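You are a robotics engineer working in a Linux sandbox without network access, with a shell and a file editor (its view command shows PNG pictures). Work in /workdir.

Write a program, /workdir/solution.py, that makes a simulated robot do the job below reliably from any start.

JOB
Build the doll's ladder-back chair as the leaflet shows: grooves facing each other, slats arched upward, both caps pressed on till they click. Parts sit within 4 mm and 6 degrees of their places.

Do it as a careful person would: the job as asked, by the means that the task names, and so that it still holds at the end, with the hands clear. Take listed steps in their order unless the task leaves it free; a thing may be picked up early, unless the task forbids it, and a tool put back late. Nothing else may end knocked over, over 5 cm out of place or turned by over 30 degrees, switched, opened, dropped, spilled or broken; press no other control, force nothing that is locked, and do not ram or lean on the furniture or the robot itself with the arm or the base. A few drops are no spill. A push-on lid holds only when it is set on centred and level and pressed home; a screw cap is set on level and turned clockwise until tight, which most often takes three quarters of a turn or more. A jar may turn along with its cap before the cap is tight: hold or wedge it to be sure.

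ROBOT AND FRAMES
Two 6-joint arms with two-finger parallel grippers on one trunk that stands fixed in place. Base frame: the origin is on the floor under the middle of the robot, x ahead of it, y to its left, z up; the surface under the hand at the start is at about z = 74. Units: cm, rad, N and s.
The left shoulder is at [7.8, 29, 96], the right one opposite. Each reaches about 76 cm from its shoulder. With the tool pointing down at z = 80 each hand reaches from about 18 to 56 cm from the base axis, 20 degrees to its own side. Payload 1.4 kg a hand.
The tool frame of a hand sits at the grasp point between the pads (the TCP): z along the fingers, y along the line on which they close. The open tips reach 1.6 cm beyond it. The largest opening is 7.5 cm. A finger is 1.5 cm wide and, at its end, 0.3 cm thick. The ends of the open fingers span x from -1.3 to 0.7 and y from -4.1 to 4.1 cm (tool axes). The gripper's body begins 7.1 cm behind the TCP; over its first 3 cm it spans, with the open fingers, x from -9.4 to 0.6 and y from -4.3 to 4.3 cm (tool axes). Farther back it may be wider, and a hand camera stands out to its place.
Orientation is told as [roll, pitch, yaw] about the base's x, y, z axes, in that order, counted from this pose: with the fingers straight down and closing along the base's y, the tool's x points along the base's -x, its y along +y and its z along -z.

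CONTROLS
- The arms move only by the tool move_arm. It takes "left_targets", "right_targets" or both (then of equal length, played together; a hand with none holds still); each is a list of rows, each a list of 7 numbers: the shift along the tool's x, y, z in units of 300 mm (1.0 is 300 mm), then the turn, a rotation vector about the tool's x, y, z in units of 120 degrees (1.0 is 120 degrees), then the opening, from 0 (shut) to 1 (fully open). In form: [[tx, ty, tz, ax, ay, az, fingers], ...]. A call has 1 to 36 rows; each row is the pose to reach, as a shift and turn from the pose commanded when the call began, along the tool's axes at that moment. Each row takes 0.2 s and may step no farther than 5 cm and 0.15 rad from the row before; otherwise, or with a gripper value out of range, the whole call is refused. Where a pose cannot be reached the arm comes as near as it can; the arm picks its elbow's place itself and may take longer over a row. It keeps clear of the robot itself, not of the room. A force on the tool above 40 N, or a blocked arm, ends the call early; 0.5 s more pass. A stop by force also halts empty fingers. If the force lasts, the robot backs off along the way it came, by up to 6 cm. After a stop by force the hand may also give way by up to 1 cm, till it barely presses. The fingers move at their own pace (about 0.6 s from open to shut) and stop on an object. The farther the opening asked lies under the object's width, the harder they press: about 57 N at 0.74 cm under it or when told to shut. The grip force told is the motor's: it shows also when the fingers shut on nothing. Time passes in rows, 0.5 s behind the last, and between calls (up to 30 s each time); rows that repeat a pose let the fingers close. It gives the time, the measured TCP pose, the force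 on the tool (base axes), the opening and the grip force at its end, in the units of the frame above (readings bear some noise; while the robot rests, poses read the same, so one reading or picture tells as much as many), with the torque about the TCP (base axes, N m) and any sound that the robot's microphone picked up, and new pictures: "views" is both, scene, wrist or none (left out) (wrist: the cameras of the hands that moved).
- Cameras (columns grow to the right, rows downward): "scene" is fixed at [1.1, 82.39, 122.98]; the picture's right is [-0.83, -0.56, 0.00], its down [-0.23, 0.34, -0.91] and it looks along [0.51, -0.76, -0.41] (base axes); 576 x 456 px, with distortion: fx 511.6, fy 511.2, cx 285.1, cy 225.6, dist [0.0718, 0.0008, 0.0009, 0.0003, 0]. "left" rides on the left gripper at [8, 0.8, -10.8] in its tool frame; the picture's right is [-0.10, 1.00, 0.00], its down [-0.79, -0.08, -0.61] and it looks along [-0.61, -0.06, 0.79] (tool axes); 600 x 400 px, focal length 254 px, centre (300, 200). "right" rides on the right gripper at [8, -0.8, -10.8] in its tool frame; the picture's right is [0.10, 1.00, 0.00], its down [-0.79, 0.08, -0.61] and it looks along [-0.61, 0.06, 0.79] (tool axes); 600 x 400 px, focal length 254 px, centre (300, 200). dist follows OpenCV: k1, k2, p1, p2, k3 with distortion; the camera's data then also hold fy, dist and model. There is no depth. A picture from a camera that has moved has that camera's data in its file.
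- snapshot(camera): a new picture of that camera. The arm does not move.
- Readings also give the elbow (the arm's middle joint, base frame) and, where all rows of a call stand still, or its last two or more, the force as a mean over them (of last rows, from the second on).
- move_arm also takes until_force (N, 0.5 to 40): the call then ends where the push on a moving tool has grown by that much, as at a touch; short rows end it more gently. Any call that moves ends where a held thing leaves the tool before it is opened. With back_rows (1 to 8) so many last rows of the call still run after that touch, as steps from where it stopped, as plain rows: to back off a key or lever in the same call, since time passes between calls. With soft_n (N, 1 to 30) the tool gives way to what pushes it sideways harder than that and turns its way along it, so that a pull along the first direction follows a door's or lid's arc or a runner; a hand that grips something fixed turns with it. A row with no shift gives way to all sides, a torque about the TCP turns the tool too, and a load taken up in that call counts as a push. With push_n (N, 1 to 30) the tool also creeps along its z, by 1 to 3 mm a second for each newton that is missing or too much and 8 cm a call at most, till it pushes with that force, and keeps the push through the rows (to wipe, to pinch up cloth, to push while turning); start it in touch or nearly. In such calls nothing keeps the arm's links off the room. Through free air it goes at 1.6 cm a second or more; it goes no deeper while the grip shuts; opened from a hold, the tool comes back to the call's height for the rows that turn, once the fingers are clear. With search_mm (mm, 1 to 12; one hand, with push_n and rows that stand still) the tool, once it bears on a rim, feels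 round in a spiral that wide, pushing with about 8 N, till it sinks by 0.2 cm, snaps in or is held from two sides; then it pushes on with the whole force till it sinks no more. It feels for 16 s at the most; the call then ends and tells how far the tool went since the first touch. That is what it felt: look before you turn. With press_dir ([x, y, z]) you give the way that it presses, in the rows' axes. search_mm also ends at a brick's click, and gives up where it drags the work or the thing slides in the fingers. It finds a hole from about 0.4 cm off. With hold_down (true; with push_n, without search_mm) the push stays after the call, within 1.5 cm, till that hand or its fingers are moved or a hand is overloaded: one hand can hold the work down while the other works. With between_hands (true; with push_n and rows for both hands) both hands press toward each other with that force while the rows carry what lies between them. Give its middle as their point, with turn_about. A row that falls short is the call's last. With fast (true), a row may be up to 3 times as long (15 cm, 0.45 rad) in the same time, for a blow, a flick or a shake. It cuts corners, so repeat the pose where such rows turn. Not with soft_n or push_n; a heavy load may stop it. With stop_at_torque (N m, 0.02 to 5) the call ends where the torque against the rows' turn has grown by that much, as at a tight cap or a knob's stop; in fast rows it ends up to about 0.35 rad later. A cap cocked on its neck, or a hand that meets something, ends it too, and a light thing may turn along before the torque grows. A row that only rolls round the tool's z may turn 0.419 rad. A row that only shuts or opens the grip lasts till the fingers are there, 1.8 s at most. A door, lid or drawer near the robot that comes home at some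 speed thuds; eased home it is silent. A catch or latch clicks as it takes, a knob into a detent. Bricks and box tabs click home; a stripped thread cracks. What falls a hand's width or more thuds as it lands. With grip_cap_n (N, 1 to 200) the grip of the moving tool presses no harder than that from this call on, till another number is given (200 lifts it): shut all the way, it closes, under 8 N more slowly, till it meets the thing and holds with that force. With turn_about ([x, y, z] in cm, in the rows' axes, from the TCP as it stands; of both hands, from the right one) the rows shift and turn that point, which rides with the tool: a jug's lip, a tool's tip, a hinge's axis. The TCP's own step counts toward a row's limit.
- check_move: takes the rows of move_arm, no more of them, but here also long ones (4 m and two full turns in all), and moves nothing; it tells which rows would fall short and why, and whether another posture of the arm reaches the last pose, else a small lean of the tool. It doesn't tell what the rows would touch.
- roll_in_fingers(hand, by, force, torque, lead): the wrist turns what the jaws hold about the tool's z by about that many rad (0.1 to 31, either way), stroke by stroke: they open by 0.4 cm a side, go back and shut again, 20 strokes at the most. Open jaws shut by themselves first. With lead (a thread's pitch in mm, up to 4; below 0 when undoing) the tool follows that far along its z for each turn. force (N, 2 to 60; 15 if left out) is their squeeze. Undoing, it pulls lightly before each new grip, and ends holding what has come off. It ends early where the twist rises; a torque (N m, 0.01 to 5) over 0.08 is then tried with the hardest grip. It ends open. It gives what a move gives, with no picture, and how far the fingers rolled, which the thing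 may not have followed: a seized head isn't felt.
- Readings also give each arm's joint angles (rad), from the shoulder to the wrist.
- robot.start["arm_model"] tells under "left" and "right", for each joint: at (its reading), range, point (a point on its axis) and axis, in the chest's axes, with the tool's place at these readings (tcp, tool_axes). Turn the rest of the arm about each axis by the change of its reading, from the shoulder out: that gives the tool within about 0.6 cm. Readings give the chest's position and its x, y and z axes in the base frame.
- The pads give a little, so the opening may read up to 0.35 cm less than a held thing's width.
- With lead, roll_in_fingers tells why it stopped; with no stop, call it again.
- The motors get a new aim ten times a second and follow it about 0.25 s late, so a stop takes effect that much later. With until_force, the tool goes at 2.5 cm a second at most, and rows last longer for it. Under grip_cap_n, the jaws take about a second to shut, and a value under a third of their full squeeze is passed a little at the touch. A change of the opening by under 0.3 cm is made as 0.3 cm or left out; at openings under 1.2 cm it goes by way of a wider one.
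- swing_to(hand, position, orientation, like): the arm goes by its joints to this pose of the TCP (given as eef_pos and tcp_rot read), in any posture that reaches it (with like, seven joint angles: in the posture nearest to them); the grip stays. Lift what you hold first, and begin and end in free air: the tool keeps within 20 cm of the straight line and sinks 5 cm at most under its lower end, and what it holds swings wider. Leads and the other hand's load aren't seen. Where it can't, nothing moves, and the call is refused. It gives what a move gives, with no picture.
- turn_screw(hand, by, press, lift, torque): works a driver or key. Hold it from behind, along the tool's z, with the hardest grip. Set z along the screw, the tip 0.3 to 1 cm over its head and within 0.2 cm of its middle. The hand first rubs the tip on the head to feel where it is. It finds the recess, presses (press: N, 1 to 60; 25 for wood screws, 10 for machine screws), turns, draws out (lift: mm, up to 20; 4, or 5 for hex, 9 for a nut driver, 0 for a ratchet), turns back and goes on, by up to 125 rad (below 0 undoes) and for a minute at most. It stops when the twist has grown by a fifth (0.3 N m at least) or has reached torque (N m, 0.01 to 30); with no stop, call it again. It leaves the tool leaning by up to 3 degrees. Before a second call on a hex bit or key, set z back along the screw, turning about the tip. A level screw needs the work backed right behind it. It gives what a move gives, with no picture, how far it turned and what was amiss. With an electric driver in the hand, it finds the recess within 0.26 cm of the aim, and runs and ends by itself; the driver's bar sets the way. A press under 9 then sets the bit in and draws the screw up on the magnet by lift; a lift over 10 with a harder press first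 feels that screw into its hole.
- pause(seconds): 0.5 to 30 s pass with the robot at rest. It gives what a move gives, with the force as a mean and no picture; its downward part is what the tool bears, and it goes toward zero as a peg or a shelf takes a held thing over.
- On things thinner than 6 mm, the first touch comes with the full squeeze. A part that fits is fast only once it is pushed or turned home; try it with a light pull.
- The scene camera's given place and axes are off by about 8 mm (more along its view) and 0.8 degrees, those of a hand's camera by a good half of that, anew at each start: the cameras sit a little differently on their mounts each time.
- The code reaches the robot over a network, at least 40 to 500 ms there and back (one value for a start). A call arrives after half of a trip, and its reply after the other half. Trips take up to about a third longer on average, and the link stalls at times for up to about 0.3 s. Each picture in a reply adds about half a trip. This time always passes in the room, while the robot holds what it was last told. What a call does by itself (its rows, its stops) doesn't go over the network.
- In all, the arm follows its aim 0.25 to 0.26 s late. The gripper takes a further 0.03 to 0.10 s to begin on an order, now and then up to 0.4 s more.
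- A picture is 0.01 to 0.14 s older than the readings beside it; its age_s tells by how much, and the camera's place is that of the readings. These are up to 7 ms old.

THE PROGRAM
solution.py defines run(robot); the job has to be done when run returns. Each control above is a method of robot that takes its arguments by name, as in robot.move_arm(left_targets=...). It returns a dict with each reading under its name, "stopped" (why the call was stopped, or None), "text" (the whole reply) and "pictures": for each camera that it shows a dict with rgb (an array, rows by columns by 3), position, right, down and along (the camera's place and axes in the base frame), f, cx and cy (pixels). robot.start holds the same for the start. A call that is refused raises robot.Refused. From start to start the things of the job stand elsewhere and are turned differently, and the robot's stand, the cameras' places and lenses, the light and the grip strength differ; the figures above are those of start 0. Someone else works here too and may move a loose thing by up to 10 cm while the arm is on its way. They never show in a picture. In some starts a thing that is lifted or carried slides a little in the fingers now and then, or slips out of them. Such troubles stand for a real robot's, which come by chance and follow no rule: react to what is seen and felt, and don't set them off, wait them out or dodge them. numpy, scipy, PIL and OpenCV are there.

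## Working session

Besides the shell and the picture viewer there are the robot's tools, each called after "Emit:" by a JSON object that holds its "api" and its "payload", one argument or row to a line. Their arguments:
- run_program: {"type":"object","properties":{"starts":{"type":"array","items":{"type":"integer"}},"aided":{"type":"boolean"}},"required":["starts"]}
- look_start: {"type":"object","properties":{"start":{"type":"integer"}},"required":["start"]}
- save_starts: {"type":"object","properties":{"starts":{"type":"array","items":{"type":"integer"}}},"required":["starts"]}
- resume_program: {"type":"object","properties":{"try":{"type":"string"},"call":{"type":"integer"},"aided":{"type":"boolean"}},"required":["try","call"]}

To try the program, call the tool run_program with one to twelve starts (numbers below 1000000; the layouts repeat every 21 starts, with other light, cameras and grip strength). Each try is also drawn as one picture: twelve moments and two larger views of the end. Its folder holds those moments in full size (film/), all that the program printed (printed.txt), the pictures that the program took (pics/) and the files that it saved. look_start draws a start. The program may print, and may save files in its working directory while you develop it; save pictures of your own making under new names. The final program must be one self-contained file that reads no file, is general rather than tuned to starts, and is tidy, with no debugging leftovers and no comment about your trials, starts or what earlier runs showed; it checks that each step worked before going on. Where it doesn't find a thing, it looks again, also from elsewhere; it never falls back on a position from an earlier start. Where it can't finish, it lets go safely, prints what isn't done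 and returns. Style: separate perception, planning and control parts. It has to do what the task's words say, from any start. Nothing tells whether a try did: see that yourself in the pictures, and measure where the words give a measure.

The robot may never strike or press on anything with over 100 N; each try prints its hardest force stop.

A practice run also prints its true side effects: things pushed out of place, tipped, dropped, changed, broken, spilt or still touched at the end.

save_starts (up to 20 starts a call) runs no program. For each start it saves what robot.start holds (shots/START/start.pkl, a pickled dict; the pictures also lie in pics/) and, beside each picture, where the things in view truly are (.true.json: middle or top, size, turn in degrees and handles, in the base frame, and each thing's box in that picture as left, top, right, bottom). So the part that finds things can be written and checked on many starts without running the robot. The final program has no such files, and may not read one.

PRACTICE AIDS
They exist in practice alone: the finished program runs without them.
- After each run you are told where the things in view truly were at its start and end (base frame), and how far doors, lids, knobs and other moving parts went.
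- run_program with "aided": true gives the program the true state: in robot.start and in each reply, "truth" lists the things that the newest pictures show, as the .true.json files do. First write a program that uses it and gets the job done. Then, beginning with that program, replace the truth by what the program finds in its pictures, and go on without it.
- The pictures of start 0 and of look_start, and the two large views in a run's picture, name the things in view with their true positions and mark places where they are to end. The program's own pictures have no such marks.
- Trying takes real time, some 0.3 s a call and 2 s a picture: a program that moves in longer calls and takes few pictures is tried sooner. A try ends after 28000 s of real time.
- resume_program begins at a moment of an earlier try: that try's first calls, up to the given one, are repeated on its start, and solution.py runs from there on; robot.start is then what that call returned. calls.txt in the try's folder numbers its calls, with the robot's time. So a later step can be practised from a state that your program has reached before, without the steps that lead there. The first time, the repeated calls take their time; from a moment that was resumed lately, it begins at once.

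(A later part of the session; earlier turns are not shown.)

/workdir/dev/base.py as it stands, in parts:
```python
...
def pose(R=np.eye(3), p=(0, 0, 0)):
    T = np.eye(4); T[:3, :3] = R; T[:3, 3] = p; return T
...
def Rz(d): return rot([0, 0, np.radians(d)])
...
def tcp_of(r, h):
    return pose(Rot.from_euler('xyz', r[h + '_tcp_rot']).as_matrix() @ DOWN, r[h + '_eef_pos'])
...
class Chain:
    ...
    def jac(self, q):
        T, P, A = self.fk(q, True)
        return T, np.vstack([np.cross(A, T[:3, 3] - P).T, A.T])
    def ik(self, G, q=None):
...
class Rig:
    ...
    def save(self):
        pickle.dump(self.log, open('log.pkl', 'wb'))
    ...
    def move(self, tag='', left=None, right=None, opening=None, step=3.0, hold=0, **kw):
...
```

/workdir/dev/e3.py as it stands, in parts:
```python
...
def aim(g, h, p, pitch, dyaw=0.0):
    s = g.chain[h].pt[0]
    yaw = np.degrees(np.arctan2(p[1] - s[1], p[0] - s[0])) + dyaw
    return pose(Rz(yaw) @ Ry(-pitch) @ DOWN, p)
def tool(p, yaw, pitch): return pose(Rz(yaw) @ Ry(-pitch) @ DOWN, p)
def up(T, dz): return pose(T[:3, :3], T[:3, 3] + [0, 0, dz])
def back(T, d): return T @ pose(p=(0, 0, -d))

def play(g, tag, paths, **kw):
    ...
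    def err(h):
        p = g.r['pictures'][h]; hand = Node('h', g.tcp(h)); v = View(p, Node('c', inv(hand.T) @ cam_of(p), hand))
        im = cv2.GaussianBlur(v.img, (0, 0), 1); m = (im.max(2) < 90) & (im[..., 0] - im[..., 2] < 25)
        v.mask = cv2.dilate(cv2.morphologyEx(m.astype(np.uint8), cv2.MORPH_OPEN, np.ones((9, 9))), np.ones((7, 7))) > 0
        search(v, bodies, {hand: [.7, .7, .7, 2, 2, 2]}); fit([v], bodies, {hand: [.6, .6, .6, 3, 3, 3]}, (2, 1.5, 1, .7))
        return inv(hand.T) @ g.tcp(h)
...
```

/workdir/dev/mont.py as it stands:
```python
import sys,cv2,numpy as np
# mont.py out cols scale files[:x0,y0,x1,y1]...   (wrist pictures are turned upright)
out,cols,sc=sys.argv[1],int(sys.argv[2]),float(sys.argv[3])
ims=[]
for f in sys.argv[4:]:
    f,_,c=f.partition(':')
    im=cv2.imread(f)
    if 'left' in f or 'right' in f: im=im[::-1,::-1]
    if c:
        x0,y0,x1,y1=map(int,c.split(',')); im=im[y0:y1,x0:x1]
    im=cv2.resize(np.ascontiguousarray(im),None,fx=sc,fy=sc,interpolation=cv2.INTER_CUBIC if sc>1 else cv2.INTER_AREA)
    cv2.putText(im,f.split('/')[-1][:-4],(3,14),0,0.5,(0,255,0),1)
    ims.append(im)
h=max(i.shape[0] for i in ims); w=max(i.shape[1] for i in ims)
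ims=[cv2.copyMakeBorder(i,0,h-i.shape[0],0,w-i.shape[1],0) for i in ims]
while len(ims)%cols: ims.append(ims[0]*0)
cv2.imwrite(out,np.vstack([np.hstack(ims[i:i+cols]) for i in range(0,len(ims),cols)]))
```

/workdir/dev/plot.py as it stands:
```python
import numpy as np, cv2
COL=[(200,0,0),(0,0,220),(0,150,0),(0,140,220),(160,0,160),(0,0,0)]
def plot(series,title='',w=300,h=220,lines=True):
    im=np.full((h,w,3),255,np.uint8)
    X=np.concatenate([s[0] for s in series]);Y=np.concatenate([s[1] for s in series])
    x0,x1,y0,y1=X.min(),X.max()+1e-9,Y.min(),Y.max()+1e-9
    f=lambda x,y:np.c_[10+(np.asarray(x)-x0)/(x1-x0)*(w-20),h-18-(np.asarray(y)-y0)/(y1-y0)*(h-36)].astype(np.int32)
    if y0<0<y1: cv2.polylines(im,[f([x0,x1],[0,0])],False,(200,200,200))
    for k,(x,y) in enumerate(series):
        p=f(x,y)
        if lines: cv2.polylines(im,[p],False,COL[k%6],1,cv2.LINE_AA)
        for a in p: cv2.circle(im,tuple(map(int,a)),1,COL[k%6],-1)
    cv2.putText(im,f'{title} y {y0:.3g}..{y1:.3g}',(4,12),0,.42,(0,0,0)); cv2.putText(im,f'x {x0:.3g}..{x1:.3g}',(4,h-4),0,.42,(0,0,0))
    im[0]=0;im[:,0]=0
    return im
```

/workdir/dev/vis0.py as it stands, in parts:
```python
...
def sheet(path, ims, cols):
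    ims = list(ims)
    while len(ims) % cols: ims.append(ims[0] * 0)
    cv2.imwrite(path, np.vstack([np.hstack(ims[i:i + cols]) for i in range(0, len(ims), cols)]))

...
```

```bash
cd /workdir/dev && grep -n -i "stop\|push\|touch" ../runs/005_start0/printed.txt | cut -c1-300; cat > t7.py <<'EOF'
from vis0 import *
log=pickle.load(open(f'../runs/005_start0/log.pkl','rb'))
h='left'; c=Chain(log[0]['r'],h)
for l in log[1:27]:
    r=l['r']; q=np.array(r[h+'_joint angles'])[c.J]; qc=c.ik(l['cmd'][h])[0]
    tau=(c.jac(q)[1]*np.array([.01]*3+[1]*3)[:,None]).T@np.r_[r[h+'_contact_force'],r[h+'_wrist_torque']]
    print(l['tag'],r['time_s'],l['cmd'][h][:3,3],r[h+'_eef_pos'],r[h+'_contact_force'],((q-qc)*1e3).round(),tau,r['stopped'])
print(log[-1]['r']['text'])
print([t for t in log[-1]['r']['truth'] if 'post' in t['name']])
EOF
python3 t7.py; cd ..; P=runs/005_start0/pics; python3 dev/mont.py tmp/a.png 3 1 $(ls $P/*_left.png | tail -4) $(ls $P/*_right.png | tail -7 | sed -n '2p;4p;6p;7p') $(ls $P/*_right.png | sed -n 2p)
```

```text
3:press stopped in row 1 (left hand): the force on the tool passed its limit at 46 N (the readings are from after the stop); the commanded pose is now the measured one
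4:until left t 23.0 err [ 0.12 -0.56  4.6 ] [-1.1 -0.8 -0. ] F [0.0, 0.9, 0.3] w 0.0 stopped in row 16 (left hand): the force on the tool changed by as much as was asked; the commanded pose now lies on the row's line, as far along as the tool got
38:stops so far: 1, the hardest at 46 N
b 3.0 [38. 15. 78.] [38.24, 14.53, 78.23] [0.0, 0.4, 1.8] [  7.   3. -12.   5.  -2.  14.] [-0.12 -0.54 -0.33 -0.11  0.03 -0.01] None
press 4.2 [38. 15. 77.] [38.26, 14.5, 77.27] [0.8, 0.0, -0.4] [  7.   2. -14.   4.   0.  10.] [-0.12  0.02 -0.2  -0.1   0.07 -0.02] None
press 5.1 [38. 15. 76.] [38.21, 14.6, 76.23] [0.3, 0.0, 1.0] [  5.  -1. -10.   1.  -2.   9.] [-0.06 -0.36 -0.32 -0.13  0.05 -0.01] None
press 6.2 [38.  15.  75.5] [38.2, 14.61, 75.74] [-0.6, 0.5, 1.2] [ 5. -1. -8.  1. -2.  9.] [-0.04 -0.23  0.08  0.06  0.03 -0.04] None
press 7.0 [38. 15. 75.] [38.21, 14.57, 75.59] [-2.1, 1.6, 5.5] [  7. -15.  -6.  11.  -2.  10.] [-0.2  -1.29 -0.05  0.04  0.1  -0.02] None
press 7.9 [38.  15.  74.5] [38.21, 14.58, 75.55] [-6.4, 3.6, 13.4] [  7. -35.  -3.  23.  -2.  10.] [-0.17 -2.93  0.33  0.29  0.08 -0.03] None
press 8.8 [38. 15. 74.] [38.2, 14.6, 75.51] [-7.6, 4.2, 19.0] [  7. -57.  -1.  36.  -2.  10.] [-0.2  -4.53 -0.32 -0.    0.09 -0.01] None
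press 9.8 [38.  15.  73.5] [38.2, 14.57, 75.48] [-13.0, 7.7, 28.6] [  7. -74.  -1.  56.  -2.  10.] [-0.5  -6.45  0.4   0.39  0.23 -0.03] None
press 10.7 [38. 15. 73.] [38.17, 14.56, 75.4] [-16.1, 8.8, 34.0] [  9. -96.   5.  67.  -2.  10.] [-0.35 -7.51  0.73  0.57  0.19 -0.07] None
press 11.7 [38.  15.  72.5] [38.04, 14.42, 75.58] [-0.2, 0.1, 0.3] [  11. -125.    8.   97.   -2.   16.] [-0.04 -0.06  0.03  0.01  0.05  0.01] stopped in row 1 (left hand): the force on the tool passed its limit at 46 N (the readings are from after the stop); the commanded pose is now the measured one
press 12.6 [38. 15. 72.] [38.06, 14.39, 75.55] [-5.5, 3.1, 12.7] [  12. -145.    9.  113.   -2.   16.] [-0.13 -2.92  0.02  0.09  0.07 -0.04] None
press 13.5 [38. 15. 71.] [38.09, 14.43, 75.47] [-13.4, 6.9, 28.2] [  11. -187.   17.  145.   -2.   16.] [-0.12 -6.15  0.64  0.51  0.03 -0.02] None
press 14.5 [38. 15. 72.] [38.07, 14.46, 75.55] [-6.8, 3.8, 14.7] [  11. -145.   18.   99.   -4.   14.] [-0.15 -3.22  0.29  0.23  0.1  -0.06] None
press 15.4 [38. 15. 73.] [38.05, 14.44, 75.63] [0.9, -0.7, -0.3] [  11. -105.   12.   65.   -4.   14.] [ 0.08 -0.13 -0.43 -0.22 -0.03  0.  ] None
press 16.3 [38. 15. 74.] [37.57, 14.71, 76.27] [0.7, 0.0, -0.2] [   9. -100.   11.   82.   -4.   14.] [-0.13 -0.06 -0.23 -0.12  0.03  0.03] None
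press 17.3 [38. 15. 75.] [37.55, 14.76, 77.2] [0.2, 0.0, -1.0] [  9. -96.  10.  81.  -4.  14.] [-0.04  0.3   0.16  0.06  0.02  0.  ] None
press 18.2 [38. 15. 76.] [37.58, 14.72, 78.25] [0.7, 0.4, -1.3] [  9. -97.   4.  87.  -4.  14.] [-0.25  0.31  0.09 -0.    0.12 -0.01] None
press 19.2 [38. 15. 78.] [37.57, 14.75, 80.29] [-0.2, -0.3, -0.9] [  9. -93.  -3.  87.  -5.  12.] [ 0.11  0.3   0.25  0.1  -0.04  0.03] None
until 23.0 [38.12 14.44 75.6 ] [38.12, 14.44, 75.6] [0.0, 0.9, 0.3] [ 1.  1.  0. -1.  0.  1.] [-0.28 -0.03  0.1   0.05  0.16 -0.06] stopped in row 16 (left hand): the force on the tool changed by as much as was asked; the commanded pose now lies on the row's line, as far along as the tool got
hold 23.9 [38.12 14.44 75.6 ] [38.12, 14.44, 75.61] [0.2, 0.3, -0.5] [ 1.  1.  0. -1.  0.  1.] [-0.13  0.14  0.07  0.02  0.06 -0.02] None
up 24.8 [38.12 14.44 76.6 ] [37.88, 14.53, 76.27] [0.6, -0.6, -0.8] [ 1. 10.  4. -5.  0.  1.] [ 0.08  0.11 -0.17 -0.09 -0.02  0.02] None
push 29.5 [38.12 14.44 76.6 ] [38.15, 14.44, 75.52] [-7.9, 3.3, 15.3] [ -1.  46.  12. -69.   0.   1.] [ 0.14 -3.34  0.43  0.28 -0.06  0.04] None
pause 31.2 [38.12 14.44 76.6 ] [38.15, 14.44, 75.51] [-7.6, 3.0, 15.6] [ -1.  46.  12. -69.   0.   1.] [ 0.15 -3.49  0.22  0.19 -0.03  0.06] None
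hold 32.1 [38.12 14.44 76.6 ] [38.15, 14.44, 75.51] [-7.9, 3.0, 15.5] [ -1.  46.  12. -69.   0.   1.] [ 0.23 -3.42  0.34  0.24 -0.09  0.04] None
up 33.6 [38.12 14.44 86.6 ] [37.69, 14.63, 83.76] [0.3, -0.5, 0.6] [   1.   67.   59. -111.   -1.   -1.] [ 0.13 -0.28 -0.39 -0.19 -0.08  0.01] None
c 36.3 [34. 36. 96.] [33.86, 35.8, 96.4] [-0.7, -1.0, -0.8] [  8. -18.   4.   0.   5.  18.] [ 0.21  0.21  0.46  0.24 -0.08  0.07] None
time_s: 58.3
left_eef_pos: [41.64, 4.78, 100.91]
left_tcp_rot: [0.012, -0.834, -1.058]
left_contact_force: [-1.6, 0.0, -2.2]
left_wrist_torque: [0.02, 0.01, 0.03]
left_width: 0.0
left_grasp_force: 38.7
left_joint angles: [0.508, 0.115, 0.0, 1.756, 0.511, 1.185, -0.389]
left_elbow: [10.41, 27.59, 122.2]
right_eef_pos: [38.46, -10.17, 96.79]
right_tcp_rot: [0.014, -0.785, 0.281]
right_contact_force: [-1.2, -0.5, -1.8]
right_wrist_torque: [-0.04, 0.01, 0.08]
right_width: 1.41
right_grasp_force: 57.2
right_joint angles: [0.618, -0.077, 0.0, 2.1, 0.36, 1.792, 0.241]
right_elbow: [6.0, -29.99, 122.31]
left joints allow a turn about the tool's z of: [1.571, -2.443]
right joints allow a turn about the tool's z of: [1.745, -2.443]
chest position: [-0.0, 0.02, 96.01]
chest axes: [[1.0, 0.0, 0.0], [0.0, 1.0, 0.0], [0.0, 0.0, 1.0]]
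stops so far: 1, the hardest at 46 N
[{'name': 'grooved post', 'centre': [52.6, 34.6, 82.6], 'size': [1.5, 1.5, 15.7], 'yaw': 176.0, 'tilt': 0, 'foot_top_z': [74.8, 90.5]}, {'name': 'grooved post', 'centre': [39.9, -10.2, 93.3], 'size': [1.5, 1.5, 15.7], 'yaw': -164.0, 'tilt': 3, 'foot_top_z': [85.5, 101.2]}, {'name': 'post cap', 'centre': [30.9, 40.5, 75.2], 'size': [1.9, 1.9, 2.4], 'yaw': 72.0, 'tilt': 0, 'foot_top_z': [74.0, 76.5]}, {'name': 'post cap', 'centre': [34.9, -18.3, 76.0], 'size': [1.9, 1.9, 2.4], 'yaw': -107.0, 'tilt': 0, 'foot_top_z': [74.8, 77.2]}]
```

View /workdir/tmp/a.png

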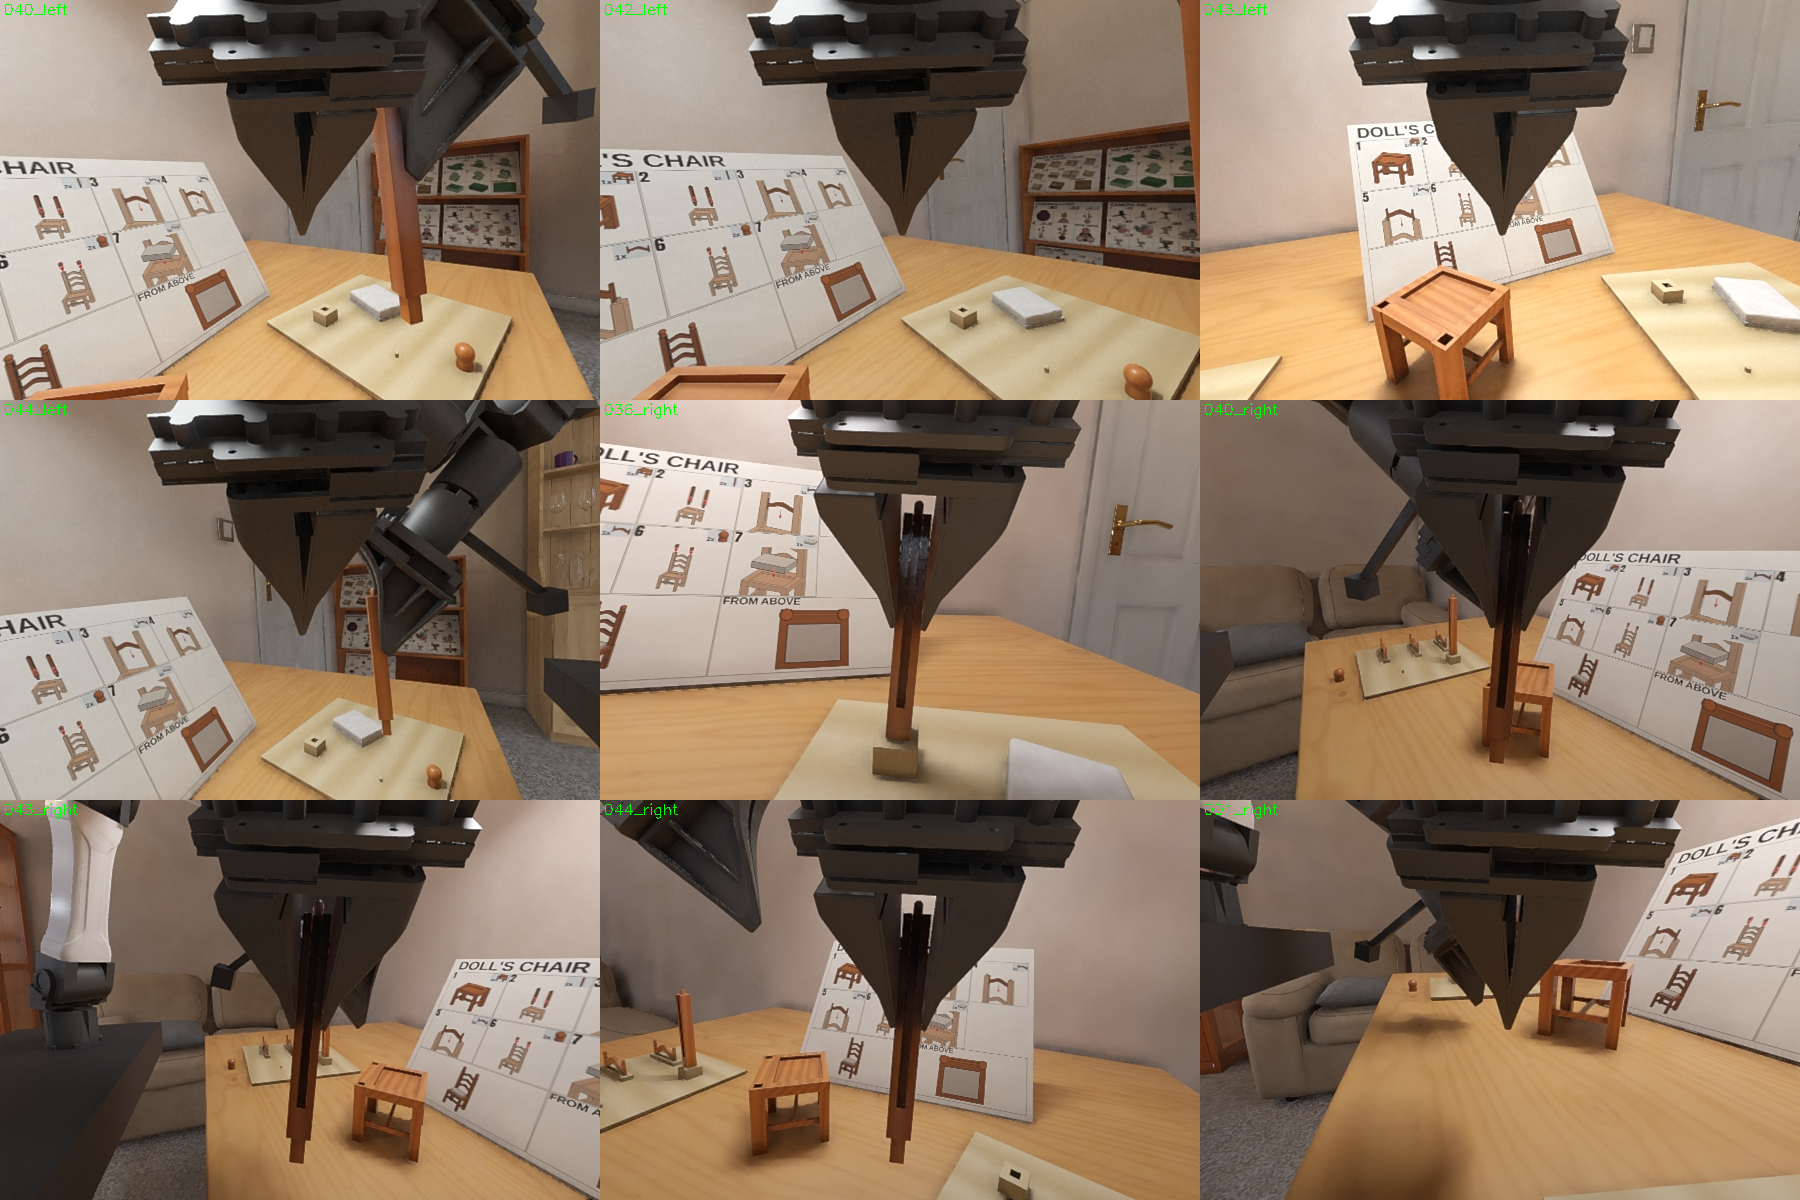

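```bash
cd /workdir && python3 - <<'EOF'
s=open('dev/e3.py').read()
head=s[:s.index("    try:\n")]
body='''    try:
        g.move('a', left=aim(g, 'left', (38, 12, 95), 30), right=aim(g, 'right', (36, -16, 95), 40))
        T = g.cmd['left'].copy()
        for k in range(8): play(g, 'hold1', {'left': [T]})
        for k in range(8): play(g, 'hold5', {'left': [T] * 5})
        for k in range(12): play(g, 'tiny', {'left': [up(T, 0.005 * (k % 2))]})
        for k in range(20): play(g, 'ramp', {'left': [up(T, -0.04 * k)]})
        T = g.cmd['left'].copy()
        for k in range(12): play(g, 'slow', {'left': [up(T, -0.03 * (6 * k + i + 1)) for i in range(6)]})
        T = g.cmd['left'].copy()
        for k in range(12): play(g, 'peck', {'left': [up(T, z) for z in (0.5, 1, 1, 0.7, 0.4, 0.2, 0.1, 0)]})
        for k in range(10): play(g, 'peckfast', {'left': [up(T, z) for z in (1, 1, 0)]})
        GP = tool((52.1, -18.8, 84), -13, 45)
        GC = tool((35.0, -18.3, 76.9), 22, 20)
        GS = tool((40.4, 46.5, 78.4), 86, 25)
        g.move('c', left=tool((34, 36, 96), 45, 20), right=aim(g, 'right', (34, -18, 90), 20), opening=1)
        g.move('d', left=up(back(GS, 3), 3), right=up(back(GC, 3), 1), views='wrist'); print(g.r['text'])
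        E = {h: err(h) for h in H}
        g.move('e', left=GS @ E['left'], right=GC @ E['right'], opening=0.5, step=1, views='wrist')
        g.move('shut', left=g.cmd['left'], right=g.cmd['right'], opening=0, hold=4, views='wrist')
        g.move('lift', left=up(g.cmd['left'], 6), right=up(g.cmd['right'], 6), step=0.6, views='wrist')
        g.move('f', left=tool((33, 36, 96), 30, 25), right=tool((36, -16, 90), 30, 45))
        g.move('g', left=tool((36, 5, 93), -30, 45), right=tool((38, -2, 96), 70, 60), views='wrist'); print(g.r['text'])
        g.move('g2', left=tool((38, 1, 91), -60, 60), right=tool((33, -1, 95), 60, 85), views='wrist'); print(g.r['text'])
    finally:
        g.save()
'''
open('dev/e4.py','w').write(head+body)
EOF
(cat dev/base.py; tail -n +2 dev/vis0.py; cat dev/e4.py) > solution.py
```

```text
(no output)
```

Emit:
{"api": "run_program", "payload": {
  "starts": [0],
  "aided": true
}}

```text
start 0: the program ran to its end; ended at 135 s after 91 calls; force stops 1, the hardest at 40 N; side effects: dollchair cap1 is still touched; dollchair slat0 is still touched; picture: runs/006_start0/film.png
truly, at the start (base frame, cm): doll chair frame middle [51.3, 9.6, 78.2], turned 40.0 degrees; grooved post middle [52.6, 34.6, 82.6], turned 176.0 degrees; grooved post middle [52.1, -18.8, 82.6], turned 167.0 degrees; arched slat middle [40.4, 46.5, 76.6], turned -94.0 degrees; arched slat middle [47.3, 46.0, 76.6], turned -94.0 degrees; arched slat middle [54.3, 45.5, 76.6], turned -94.0 degrees; seat pad middle [46.9, -26.3, 75.7], turned 148.0 degrees; post cap middle [30.9, 40.5, 75.2], turned 72.0 degrees; post cap middle [35.0, -18.3, 76.0], turned -107.0 degrees; parts board middle [44.9, -23.3, 75.3], turned -103.0 degrees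; parts board middle [47.0, 41.0, 75.3], turned -94.0 degrees
truly, at the end (base frame, cm): doll chair frame middle [51.3, 9.6, 78.2], turned 40.0 degrees; grooved post middle [52.7, 34.6, 82.6], turned 176.0 degrees; grooved post middle [52.1, -18.8, 82.6], turned 167.0 degrees; arched slat middle [38.3, 0.1, 90.2], turned 121.0 degrees; arched slat middle [47.4, 46.0, 76.6], turned -94.0 degrees; arched slat middle [54.4, 45.5, 76.6], turned -94.0 degrees; seat pad middle [46.9, -26.3, 75.7], turned 148.0 degrees; post cap middle [30.9, 40.5, 75.2], turned 72.0 degrees; post cap middle [34.3, -0.7, 92.9], turned -55.0 degrees; parts board middle [44.9, -23.3, 75.3], turned -103.0 degrees; leaflet middle [73.3, -0.2, 87.3], turned -84.0 degrees; parts board middle [47.1, 41.0, 75.3], turned -94.0 degrees
m after the stop); the commanded pose is now the measured one
lift left t 127.1 err [-0.16 -0.11 -0.77] [-0.2  0.5  0.2] F [1.2, 0.3, -1.0] w 0.36 None
lift right t 127.1 err [-0.36 -0.07 -0.56] [-0.3  0.7  0.2] F [1.2, 0.5, -0.5] w 1.67 None
f left t 129.8 err [ 0.34  0.14 -0.18] [ 0.2 -0.5  0.8] F [0.7, 0.2, 0.8] w 0.36 None
f right t 129.8 err [ 0.04 -0.13 -0.2 ] [-0.4  0.6 -0.9] F [0.4, 0.9, -0.1] w 1.67 None
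g left t 132.6 err [ 0.08  0.34 -0.3 ] [0.5 0.2 0.8] F [-0.6, 0.3, -0.3] w 0.36 None
g right t 132.6 err [-0.09 -0.28 -0.07] [-0.2 -0.1 -0.6] F [-0.6, -1.2, 0.2] w 1.67 None
time_s: 132.6
left_eef_pos: [36.08, 5.34, 92.7]
left_tcp_rot: [0.008, -0.778, -0.515]
left_contact_force: [-0.6, 0.3, -0.3]
left_wrist_torque: [-0.01, 0.06, 0.03]
left_width: 0.36
left_grasp_force: 57.2
left_joint angles: [0.74, 0.002, 0.0, 2.192, 0.183, 1.737, 0.161]
left_elbow: [7.49, 28.6, 122.39]
right_eef_pos: [37.91, -2.28, 95.93]
right_tcp_rot: [-0.005, -1.045, 1.215]
right_contact_force: [-0.6, -1.2, 0.2]
right_wrist_torque: [0.0, -0.02, -0.01]
right_width: 1.67
right_grasp_force: 57.0
right_joint angles: [0.534, 0.035, 0.0, 2.18, -0.005, 1.0, -0.384]
right_elbow: [8.51, -28.5, 122.4]
left joints allow a turn about the tool's z of: [2.269, -1.92]
right joints allow a turn about the tool's z of: [2.443, -1.571]
chest position: [-0.0, 0.0, 95.98]
chest axes: [[1.0, 0.0, 0.0], [0.0, 1.0, 0.0], [0.0, 0.0, 1.0]]
stops so far: 1, the hardest at 40 N
g2 left t 134.6 err [ 0.1  -0.06  0.26] [-0.3 -0.2  0.7] F [-0.1, -0.8, 0.1] w 0.36 None
g2 right t 134.6 err [ 0.24 -0.03  0.25] [-0.2 -0.4  0.2] F [0.1, -0.8, 0.9] w 1.67 None
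time_s: 134.6
left_eef_pos: [38.1, 0.94, 91.26]
left_tcp_rot: [0.0, -1.054, -1.035]
left_contact_force: [-0.1, -0.8, 0.1]
left_wrist_torque: [0.02, 0.03, 0.03]
left_width: 0.36
left_grasp_force: 57.3
left_joint angles: [0.621, 0.12, 0.0, 2.327, -0.323, 1.215, -0.213]
left_elbow: [10.2, 27.0, 122.21]
right_eef_pos: [33.24, -1.03, 95.25]
right_tcp_rot: [-0.085, -1.484, 1.135]
right_contact_force: [0.1, -0.8, 0.9]
right_wrist_torque: [-0.05, 0.04, 0.02]
right_width: 1.67
right_grasp_force: 56.9
right_joint angles: [0.663, 0.016, 0.0, 2.752, -1.103, 1.187, -0.044]
right_elbow: [7.91, -28.5, 122.42]
left joints allow a turn about the tool's z of: [1.745, -2.269]
right joints allow a turn about the tool's z of: [2.094, -1.745]
chest position: [-0.0, 0.0, 95.98]
chest axes: [[1.0, 0.0, 0.0], [0.0, 1.0, 0.0], [0.0, 0.0, 1.0]]
stops so far: 1, the hardest at 40 N
```

```bash
cd /workdir/dev && grep -n "^shut\|^e " ../runs/006_start0/printed.txt | cut -c1-300; cat > t8.py <<'EOF'
from vis0 import *
from plot import *
log=pickle.load(open(f'../runs/006_start0/log.pkl','rb'))
h='left'; c=Chain(log[0]['r'],h); A=[];B=[]
for tag in ('hold1','hold5','tiny','ramp','slow','peck','peckfast'):
    L=[l for l in log if l['tag']==tag]; x=np.arange(len(L))
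    P=np.array([l['r'][h+'_eef_pos']-l['cmd'][h][:3,3] for l in L])*10
    q=np.array([c.ik(tcp_of(l['r'],h))[0] for l in L])*1e3
    print(tag,P.mean(0),P.std(0))
    A.append(plot([(x,P[:,j]) for j in range(3)],tag,260)); B.append(plot([(x,q[:,j]-q[0,j]) for j in range(6)],tag,260))
sheet('../tmp/b.png',A+B,7)
EOF
python3 t8.py; cd ..; P=runs/006_start0/pics; python3 dev/mont.py tmp/a.png 3 1 $(ls $P/*_left.png | tail -6 | sed -n '3p;5p;6p') $(ls $P/*_right.png | tail -6 | sed -n '3p;5p;6p')
```

```text
28:e left t 122.8 err [ 0.34 -0.49 -0.01] [-0.9 -0.5 -0.2] F [-0.3, 1.0, 0.6] w 3.79 None
29:e right t 122.8 err [0.19 0.28 0.37] [ 1.1 -0.2 -0.2] F [-0.3, -0.6, 1.9] w 3.79 None
30:shut left t 124.0 err [ 0.   -0.5   0.19] [-0.9  0.4 -0.6] F [-0.8, 0.1, -0.3] w 0.36 stopped in row 1 (left hand): the force on the tool passed its limit at 40 N (the readings are from after the stop); the commanded pose is now the measured one
31:shut right t 124.0 err [0.25 0.24 0.36] [ 1.  -0.3  0. ] F [-0.9, 0.0, 1.2] w 1.67 stopped in row 1 (left hand): the force on the tool passed its limit at 40 N (the readings are from after the stop); the commanded pose is now the measured one
hold1 [ 0.3  -0.25 -1.61] [0.   0.11 0.06]
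hold5 [-0.14  0.11 -1.75] [0.2  0.11 0.05]
tiny [-0.34  0.47 -1.89] [0.05 0.15 0.05]
ramp [ 0.11 -0.13  0.72] [0.37 0.5  1.18]
slow [ 0.02 -0.58  3.81] [0.47 0.23 1.12]
peck [ 0.59 -0.83  4.23] [0.43 0.37 0.69]
peckfast [ 0.52 -0.87  3.85] [1.01 0.45 1.4 ]
```

View /workdir/tmp/a.png

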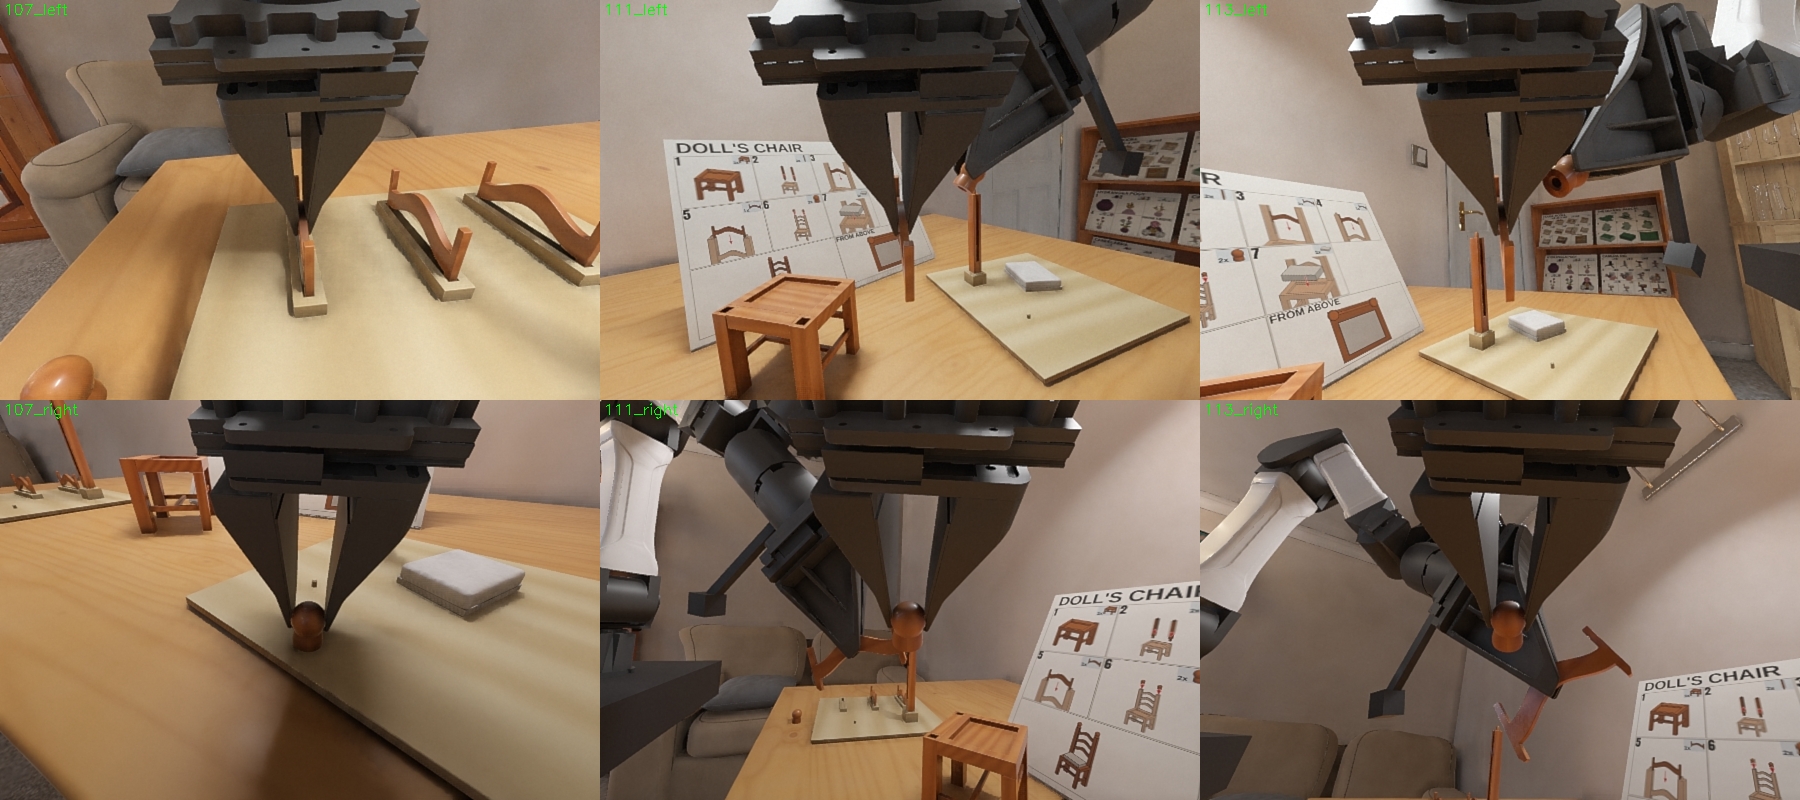

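View /workdir/tmp/b.png

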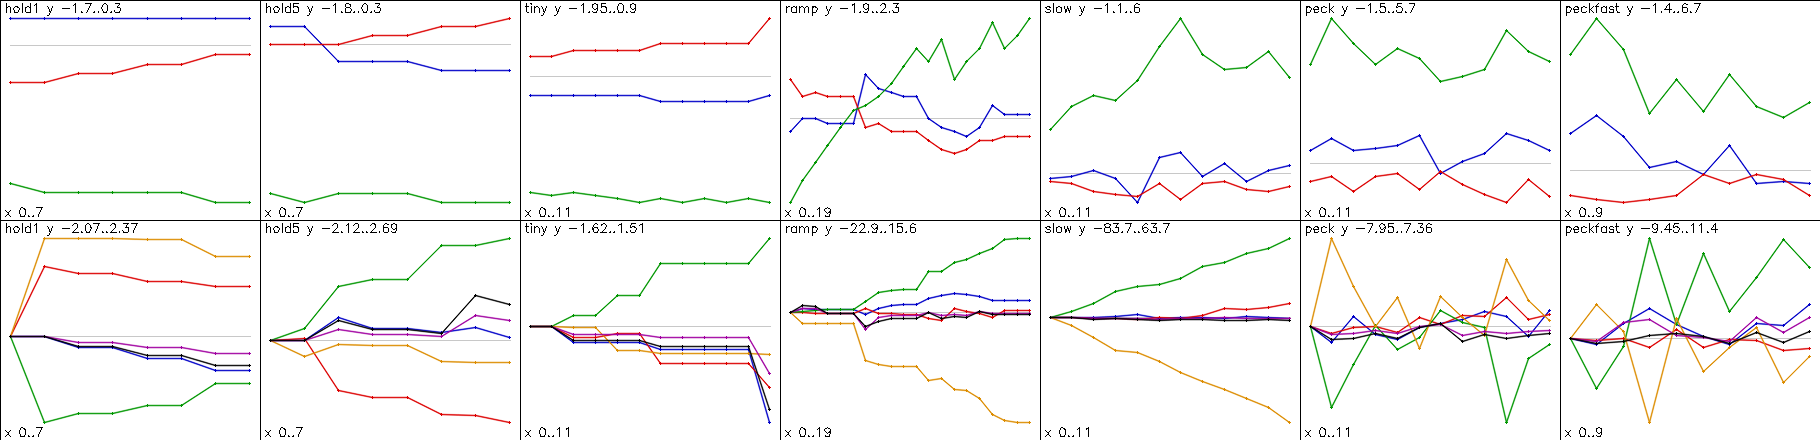

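```bash
cd /workdir && ls runs/004_start0/pics/*left.png runs/006_start0/pics/*right.png | tr '\n' ' '; P=runs/004_start0/pics; python3 dev/mont.py tmp/a.png 2 2.4 $P/001_left.png:85,0,495,250 $(ls $P/*left.png | sed -n 4p):85,0,495,250; python3 dev/mont.py tmp/b.png 3 2.6 runs/006_start0/pics/113_right.png:200,100,440,370 runs/006_start0/pics/113_left.png:330,0,570,280 runs/005_start0/pics/044_left.png:340,20,580,300
```

```text
runs/004_start0/pics/000_left.png runs/004_start0/pics/001_left.png runs/004_start0/pics/002_left.png runs/004_start0/pics/003_left.png runs/004_start0/pics/005_left.png runs/006_start0/pics/000_right.png runs/006_start0/pics/105_right.png runs/006_start0/pics/106_right.png runs/006_start0/pics/107_right.png runs/006_start0/pics/109_right.png runs/006_start0/pics/111_right.png runs/006_start0/pics/113_right.png 
```

View /workdir/tmp/a.png

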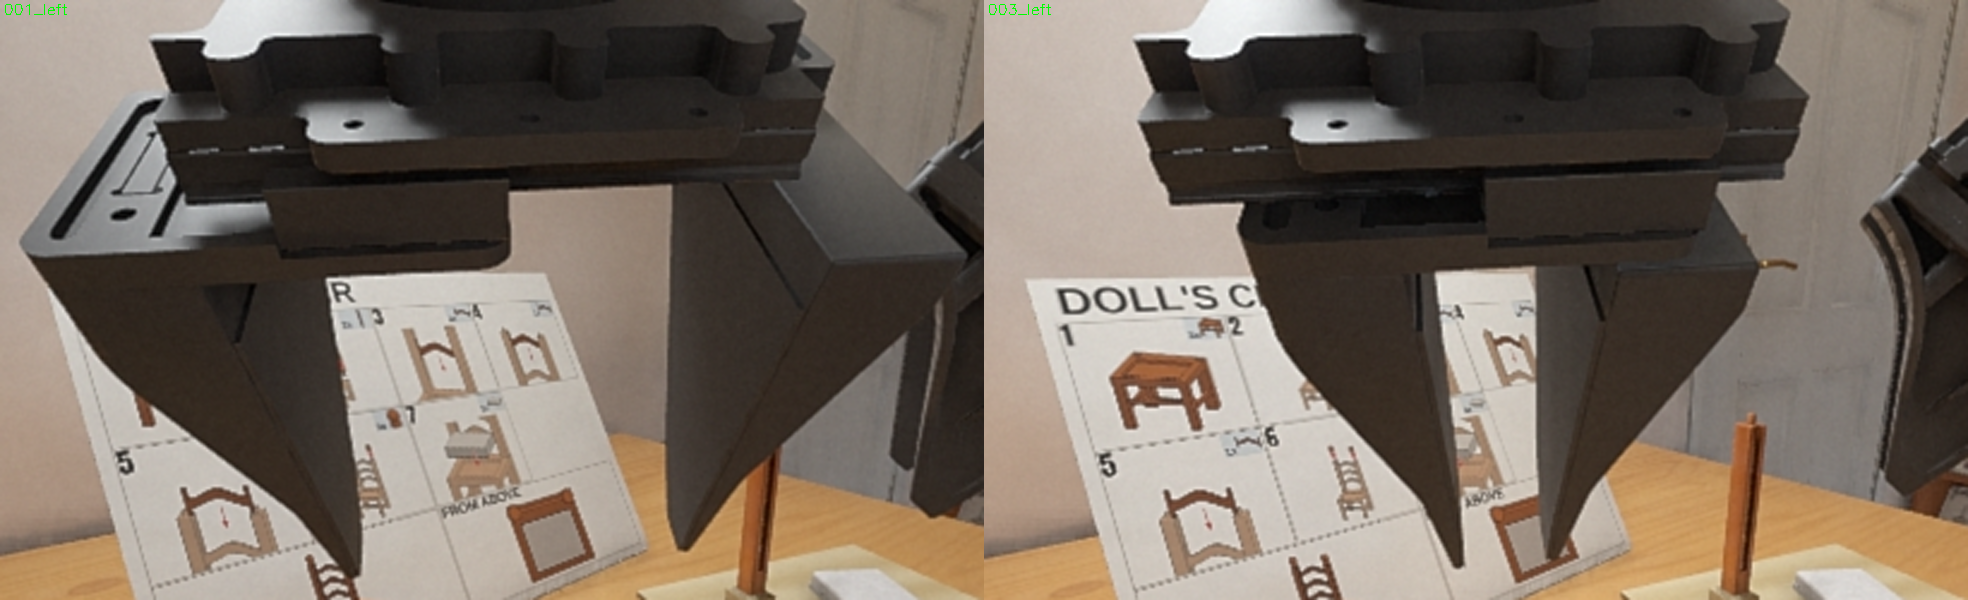

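View /workdir/tmp/b.png

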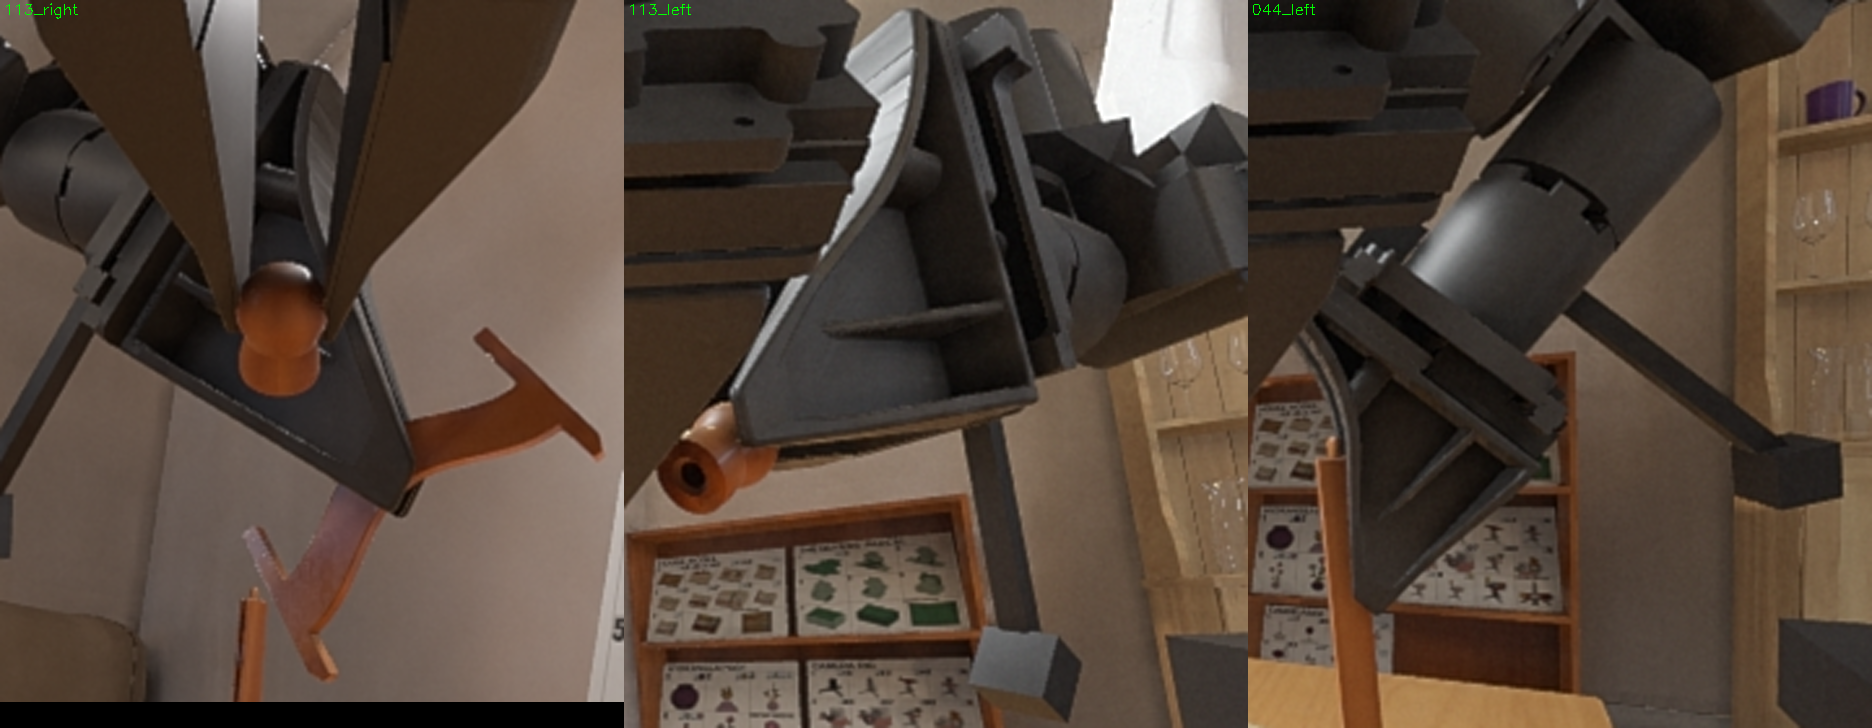

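```bash
cd /workdir && python3 - <<'EOF'
s=open('dev/e3.py').read()
head=s[:s.index("    try:\n")]
body='''    try:
        F = bodies[0].T
        g.move('a', left=aim(g, 'left', (49, 10, 88), 30), right=aim(g, 'right', (34, -16, 95), 30))
        T = g.cmd['left'].copy()
        for k in (0, 1, 2, 3, 4, 5, 6, 7, 8, 7, 6, 5, 4, 3, 2, 1, 0, -1, -2, -3, -2, -1, 0, 1, 2, 3, 4):
            play(g, 'side', {'left': [T @ pose(p=(0, 0.12 * k, 0))]}, views='wrist')
        T = g.cmd['left'].copy()
        for k in range(7): play(g, 'peck', {'left': [up(T, z) for z in (0.5, 1, 1, 0.7, 0.4, 0.2, 0.1, 0)]}, views='wrist')
        G = F @ tool((4.43, -0.7, 8.5 + 1.25), -90, 20)
        g.move('b', left=up(G, 2.5), opening=0.35, views='wrist')
        E = err('left')
        g.move('c', left=up(G @ E, -1), step=0.3, until_force=4, views='wrist')
        g.move('shut', left=g.cmd['left'], opening=0, hold=6, grip_cap_n=50)
        g.move('lift', left=up(g.cmd['left'], 1.6), step=0.5, views='wrist')
        C = g.cmd['left']
        g.move('carry', left=pose(Rz(45) @ C[:3, :3], C[:3, 3] + [-13, 0, 0]), step=1.5, views='both')
        g.move('down', left=up(g.cmd['left'], -3), step=0.3, until_force=4)
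        g.move('open', left=g.cmd['left'], opening=0.35, hold=2)
        g.move('up', left=up(g.cmd['left'], 5), views='wrist')
    finally:
        g.save()
'''
open('dev/e5.py','w').write(head+body)
EOF
(cat dev/base.py; tail -n +2 dev/vis0.py; cat dev/e5.py) > solution.py
```

```text
(no output)
```

Emit:
{"api": "run_program", "payload": {
  "starts": [0],
  "aided": true
}}

```text
start 0: the program ran to its end; ended at 63 s after 43 calls; force stops 0; side effects: none; picture: runs/007_start0/film.png
truly, at the start (base frame, cm): doll chair frame middle [51.3, 9.6, 78.2], turned 40.0 degrees; grooved post middle [52.6, 34.6, 82.6], turned 176.0 degrees; grooved post middle [52.1, -18.8, 82.6], turned 167.0 degrees; arched slat middle [40.4, 46.5, 76.6], turned -94.0 degrees; arched slat middle [47.3, 46.0, 76.6], turned -94.0 degrees; arched slat middle [54.3, 45.5, 76.6], turned -94.0 degrees; seat pad middle [46.9, -26.3, 75.7], turned 148.0 degrees; post cap middle [30.9, 40.5, 75.2], turned 72.0 degrees; post cap middle [35.0, -18.3, 76.0], turned -107.0 degrees; parts board middle [44.9, -23.3, 75.3], turned -103.0 degrees; parts board middle [47.0, 41.0, 75.3], turned -94.0 degrees
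truly, at the end (base frame, cm): doll chair frame middle [40.7, 7.6, 78.2], turned 85.0 degrees; grooved post middle [52.6, 34.6, 82.6], turned 176.0 degrees; grooved post middle [52.1, -18.8, 82.6], turned 167.0 degrees; arched slat middle [40.4, 46.5, 76.6], turned -94.0 degrees; arched slat middle [47.3, 46.0, 76.6], turned -94.0 degrees; arched slat middle [54.3, 45.5, 76.6], turned -94.0 degrees; seat pad middle [46.9, -26.3, 75.7], turned 148.0 degrees; post cap middle [30.9, 40.5, 75.2], turned 72.0 degrees; post cap middle [35.0, -18.3, 76.0], turned -107.0 degrees; parts board middle [44.9, -23.3, 75.3], turned -103.0 degrees; parts board middle [47.0, 41.0, 75.3], turned -94.0 degrees; leaflet middle [73.3, -0.2, 87.3], turned -84.0 degrees
a left t 2.2 err [ 0.06 -0.3   0.54] [-0.6 -0.6  0.2] F [0.7, 0.0, 1.7] w 7.5 None
a right t 2.2 err [ 0.04  0.25 -0.17] [ 0.2  0.1 -0.1] F [0.7, 0.3, 0.4] w 7.5 None
b left t 47.8 err [ 0.09 -0.35  0.37] [-0.4 -0.5  0. ] F [-4.6, 1.3, -0.4] w 2.6 None
c left t 51.9 err [ 0.12 -0.46  1.22] [-1.4 -0.3  0. ] F [-2.9, 1.0, 2.9] w 2.6 None
shut left t 54.7 err [ 0.33 -0.5   1.27] [-1.6 -0.8  0. ] F [-3.2, 1.0, 2.6] w 1.04 None
lift left t 56.2 err [-0.12 -0.18  0.02] [-0.9  0.5  0.2] F [-1.5, 0.9, -1.0] w 1.04 None
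carry left t 58.9 err [ 0.39 -0.13 -0.12] [-0.4 -0.2 -0.2] F [1.6, -0.4, 0.2] w 1.04 None
down left t 60.2 err [ 0.43 -0.02  2.83] [-0.3 -0.2 -0.1] F [-0.3, 0.4, 0.3] w 1.04 stopped in row 2 (left hand): the force on the tool changed by as much as was asked; the commanded pose now lies on the row's line, as far along as the tool got
open left t 61.7 err [ 0.   -0.01  0.01] [0. 0. 0.] F [-0.3, -0.2, 0.1] w 2.65 None
up left t 62.8 err [-0.15  0.17 -0.6 ] [0.2 0.6 0.1] F [-0.5, 0.4, 0.0] w 2.65 None
```

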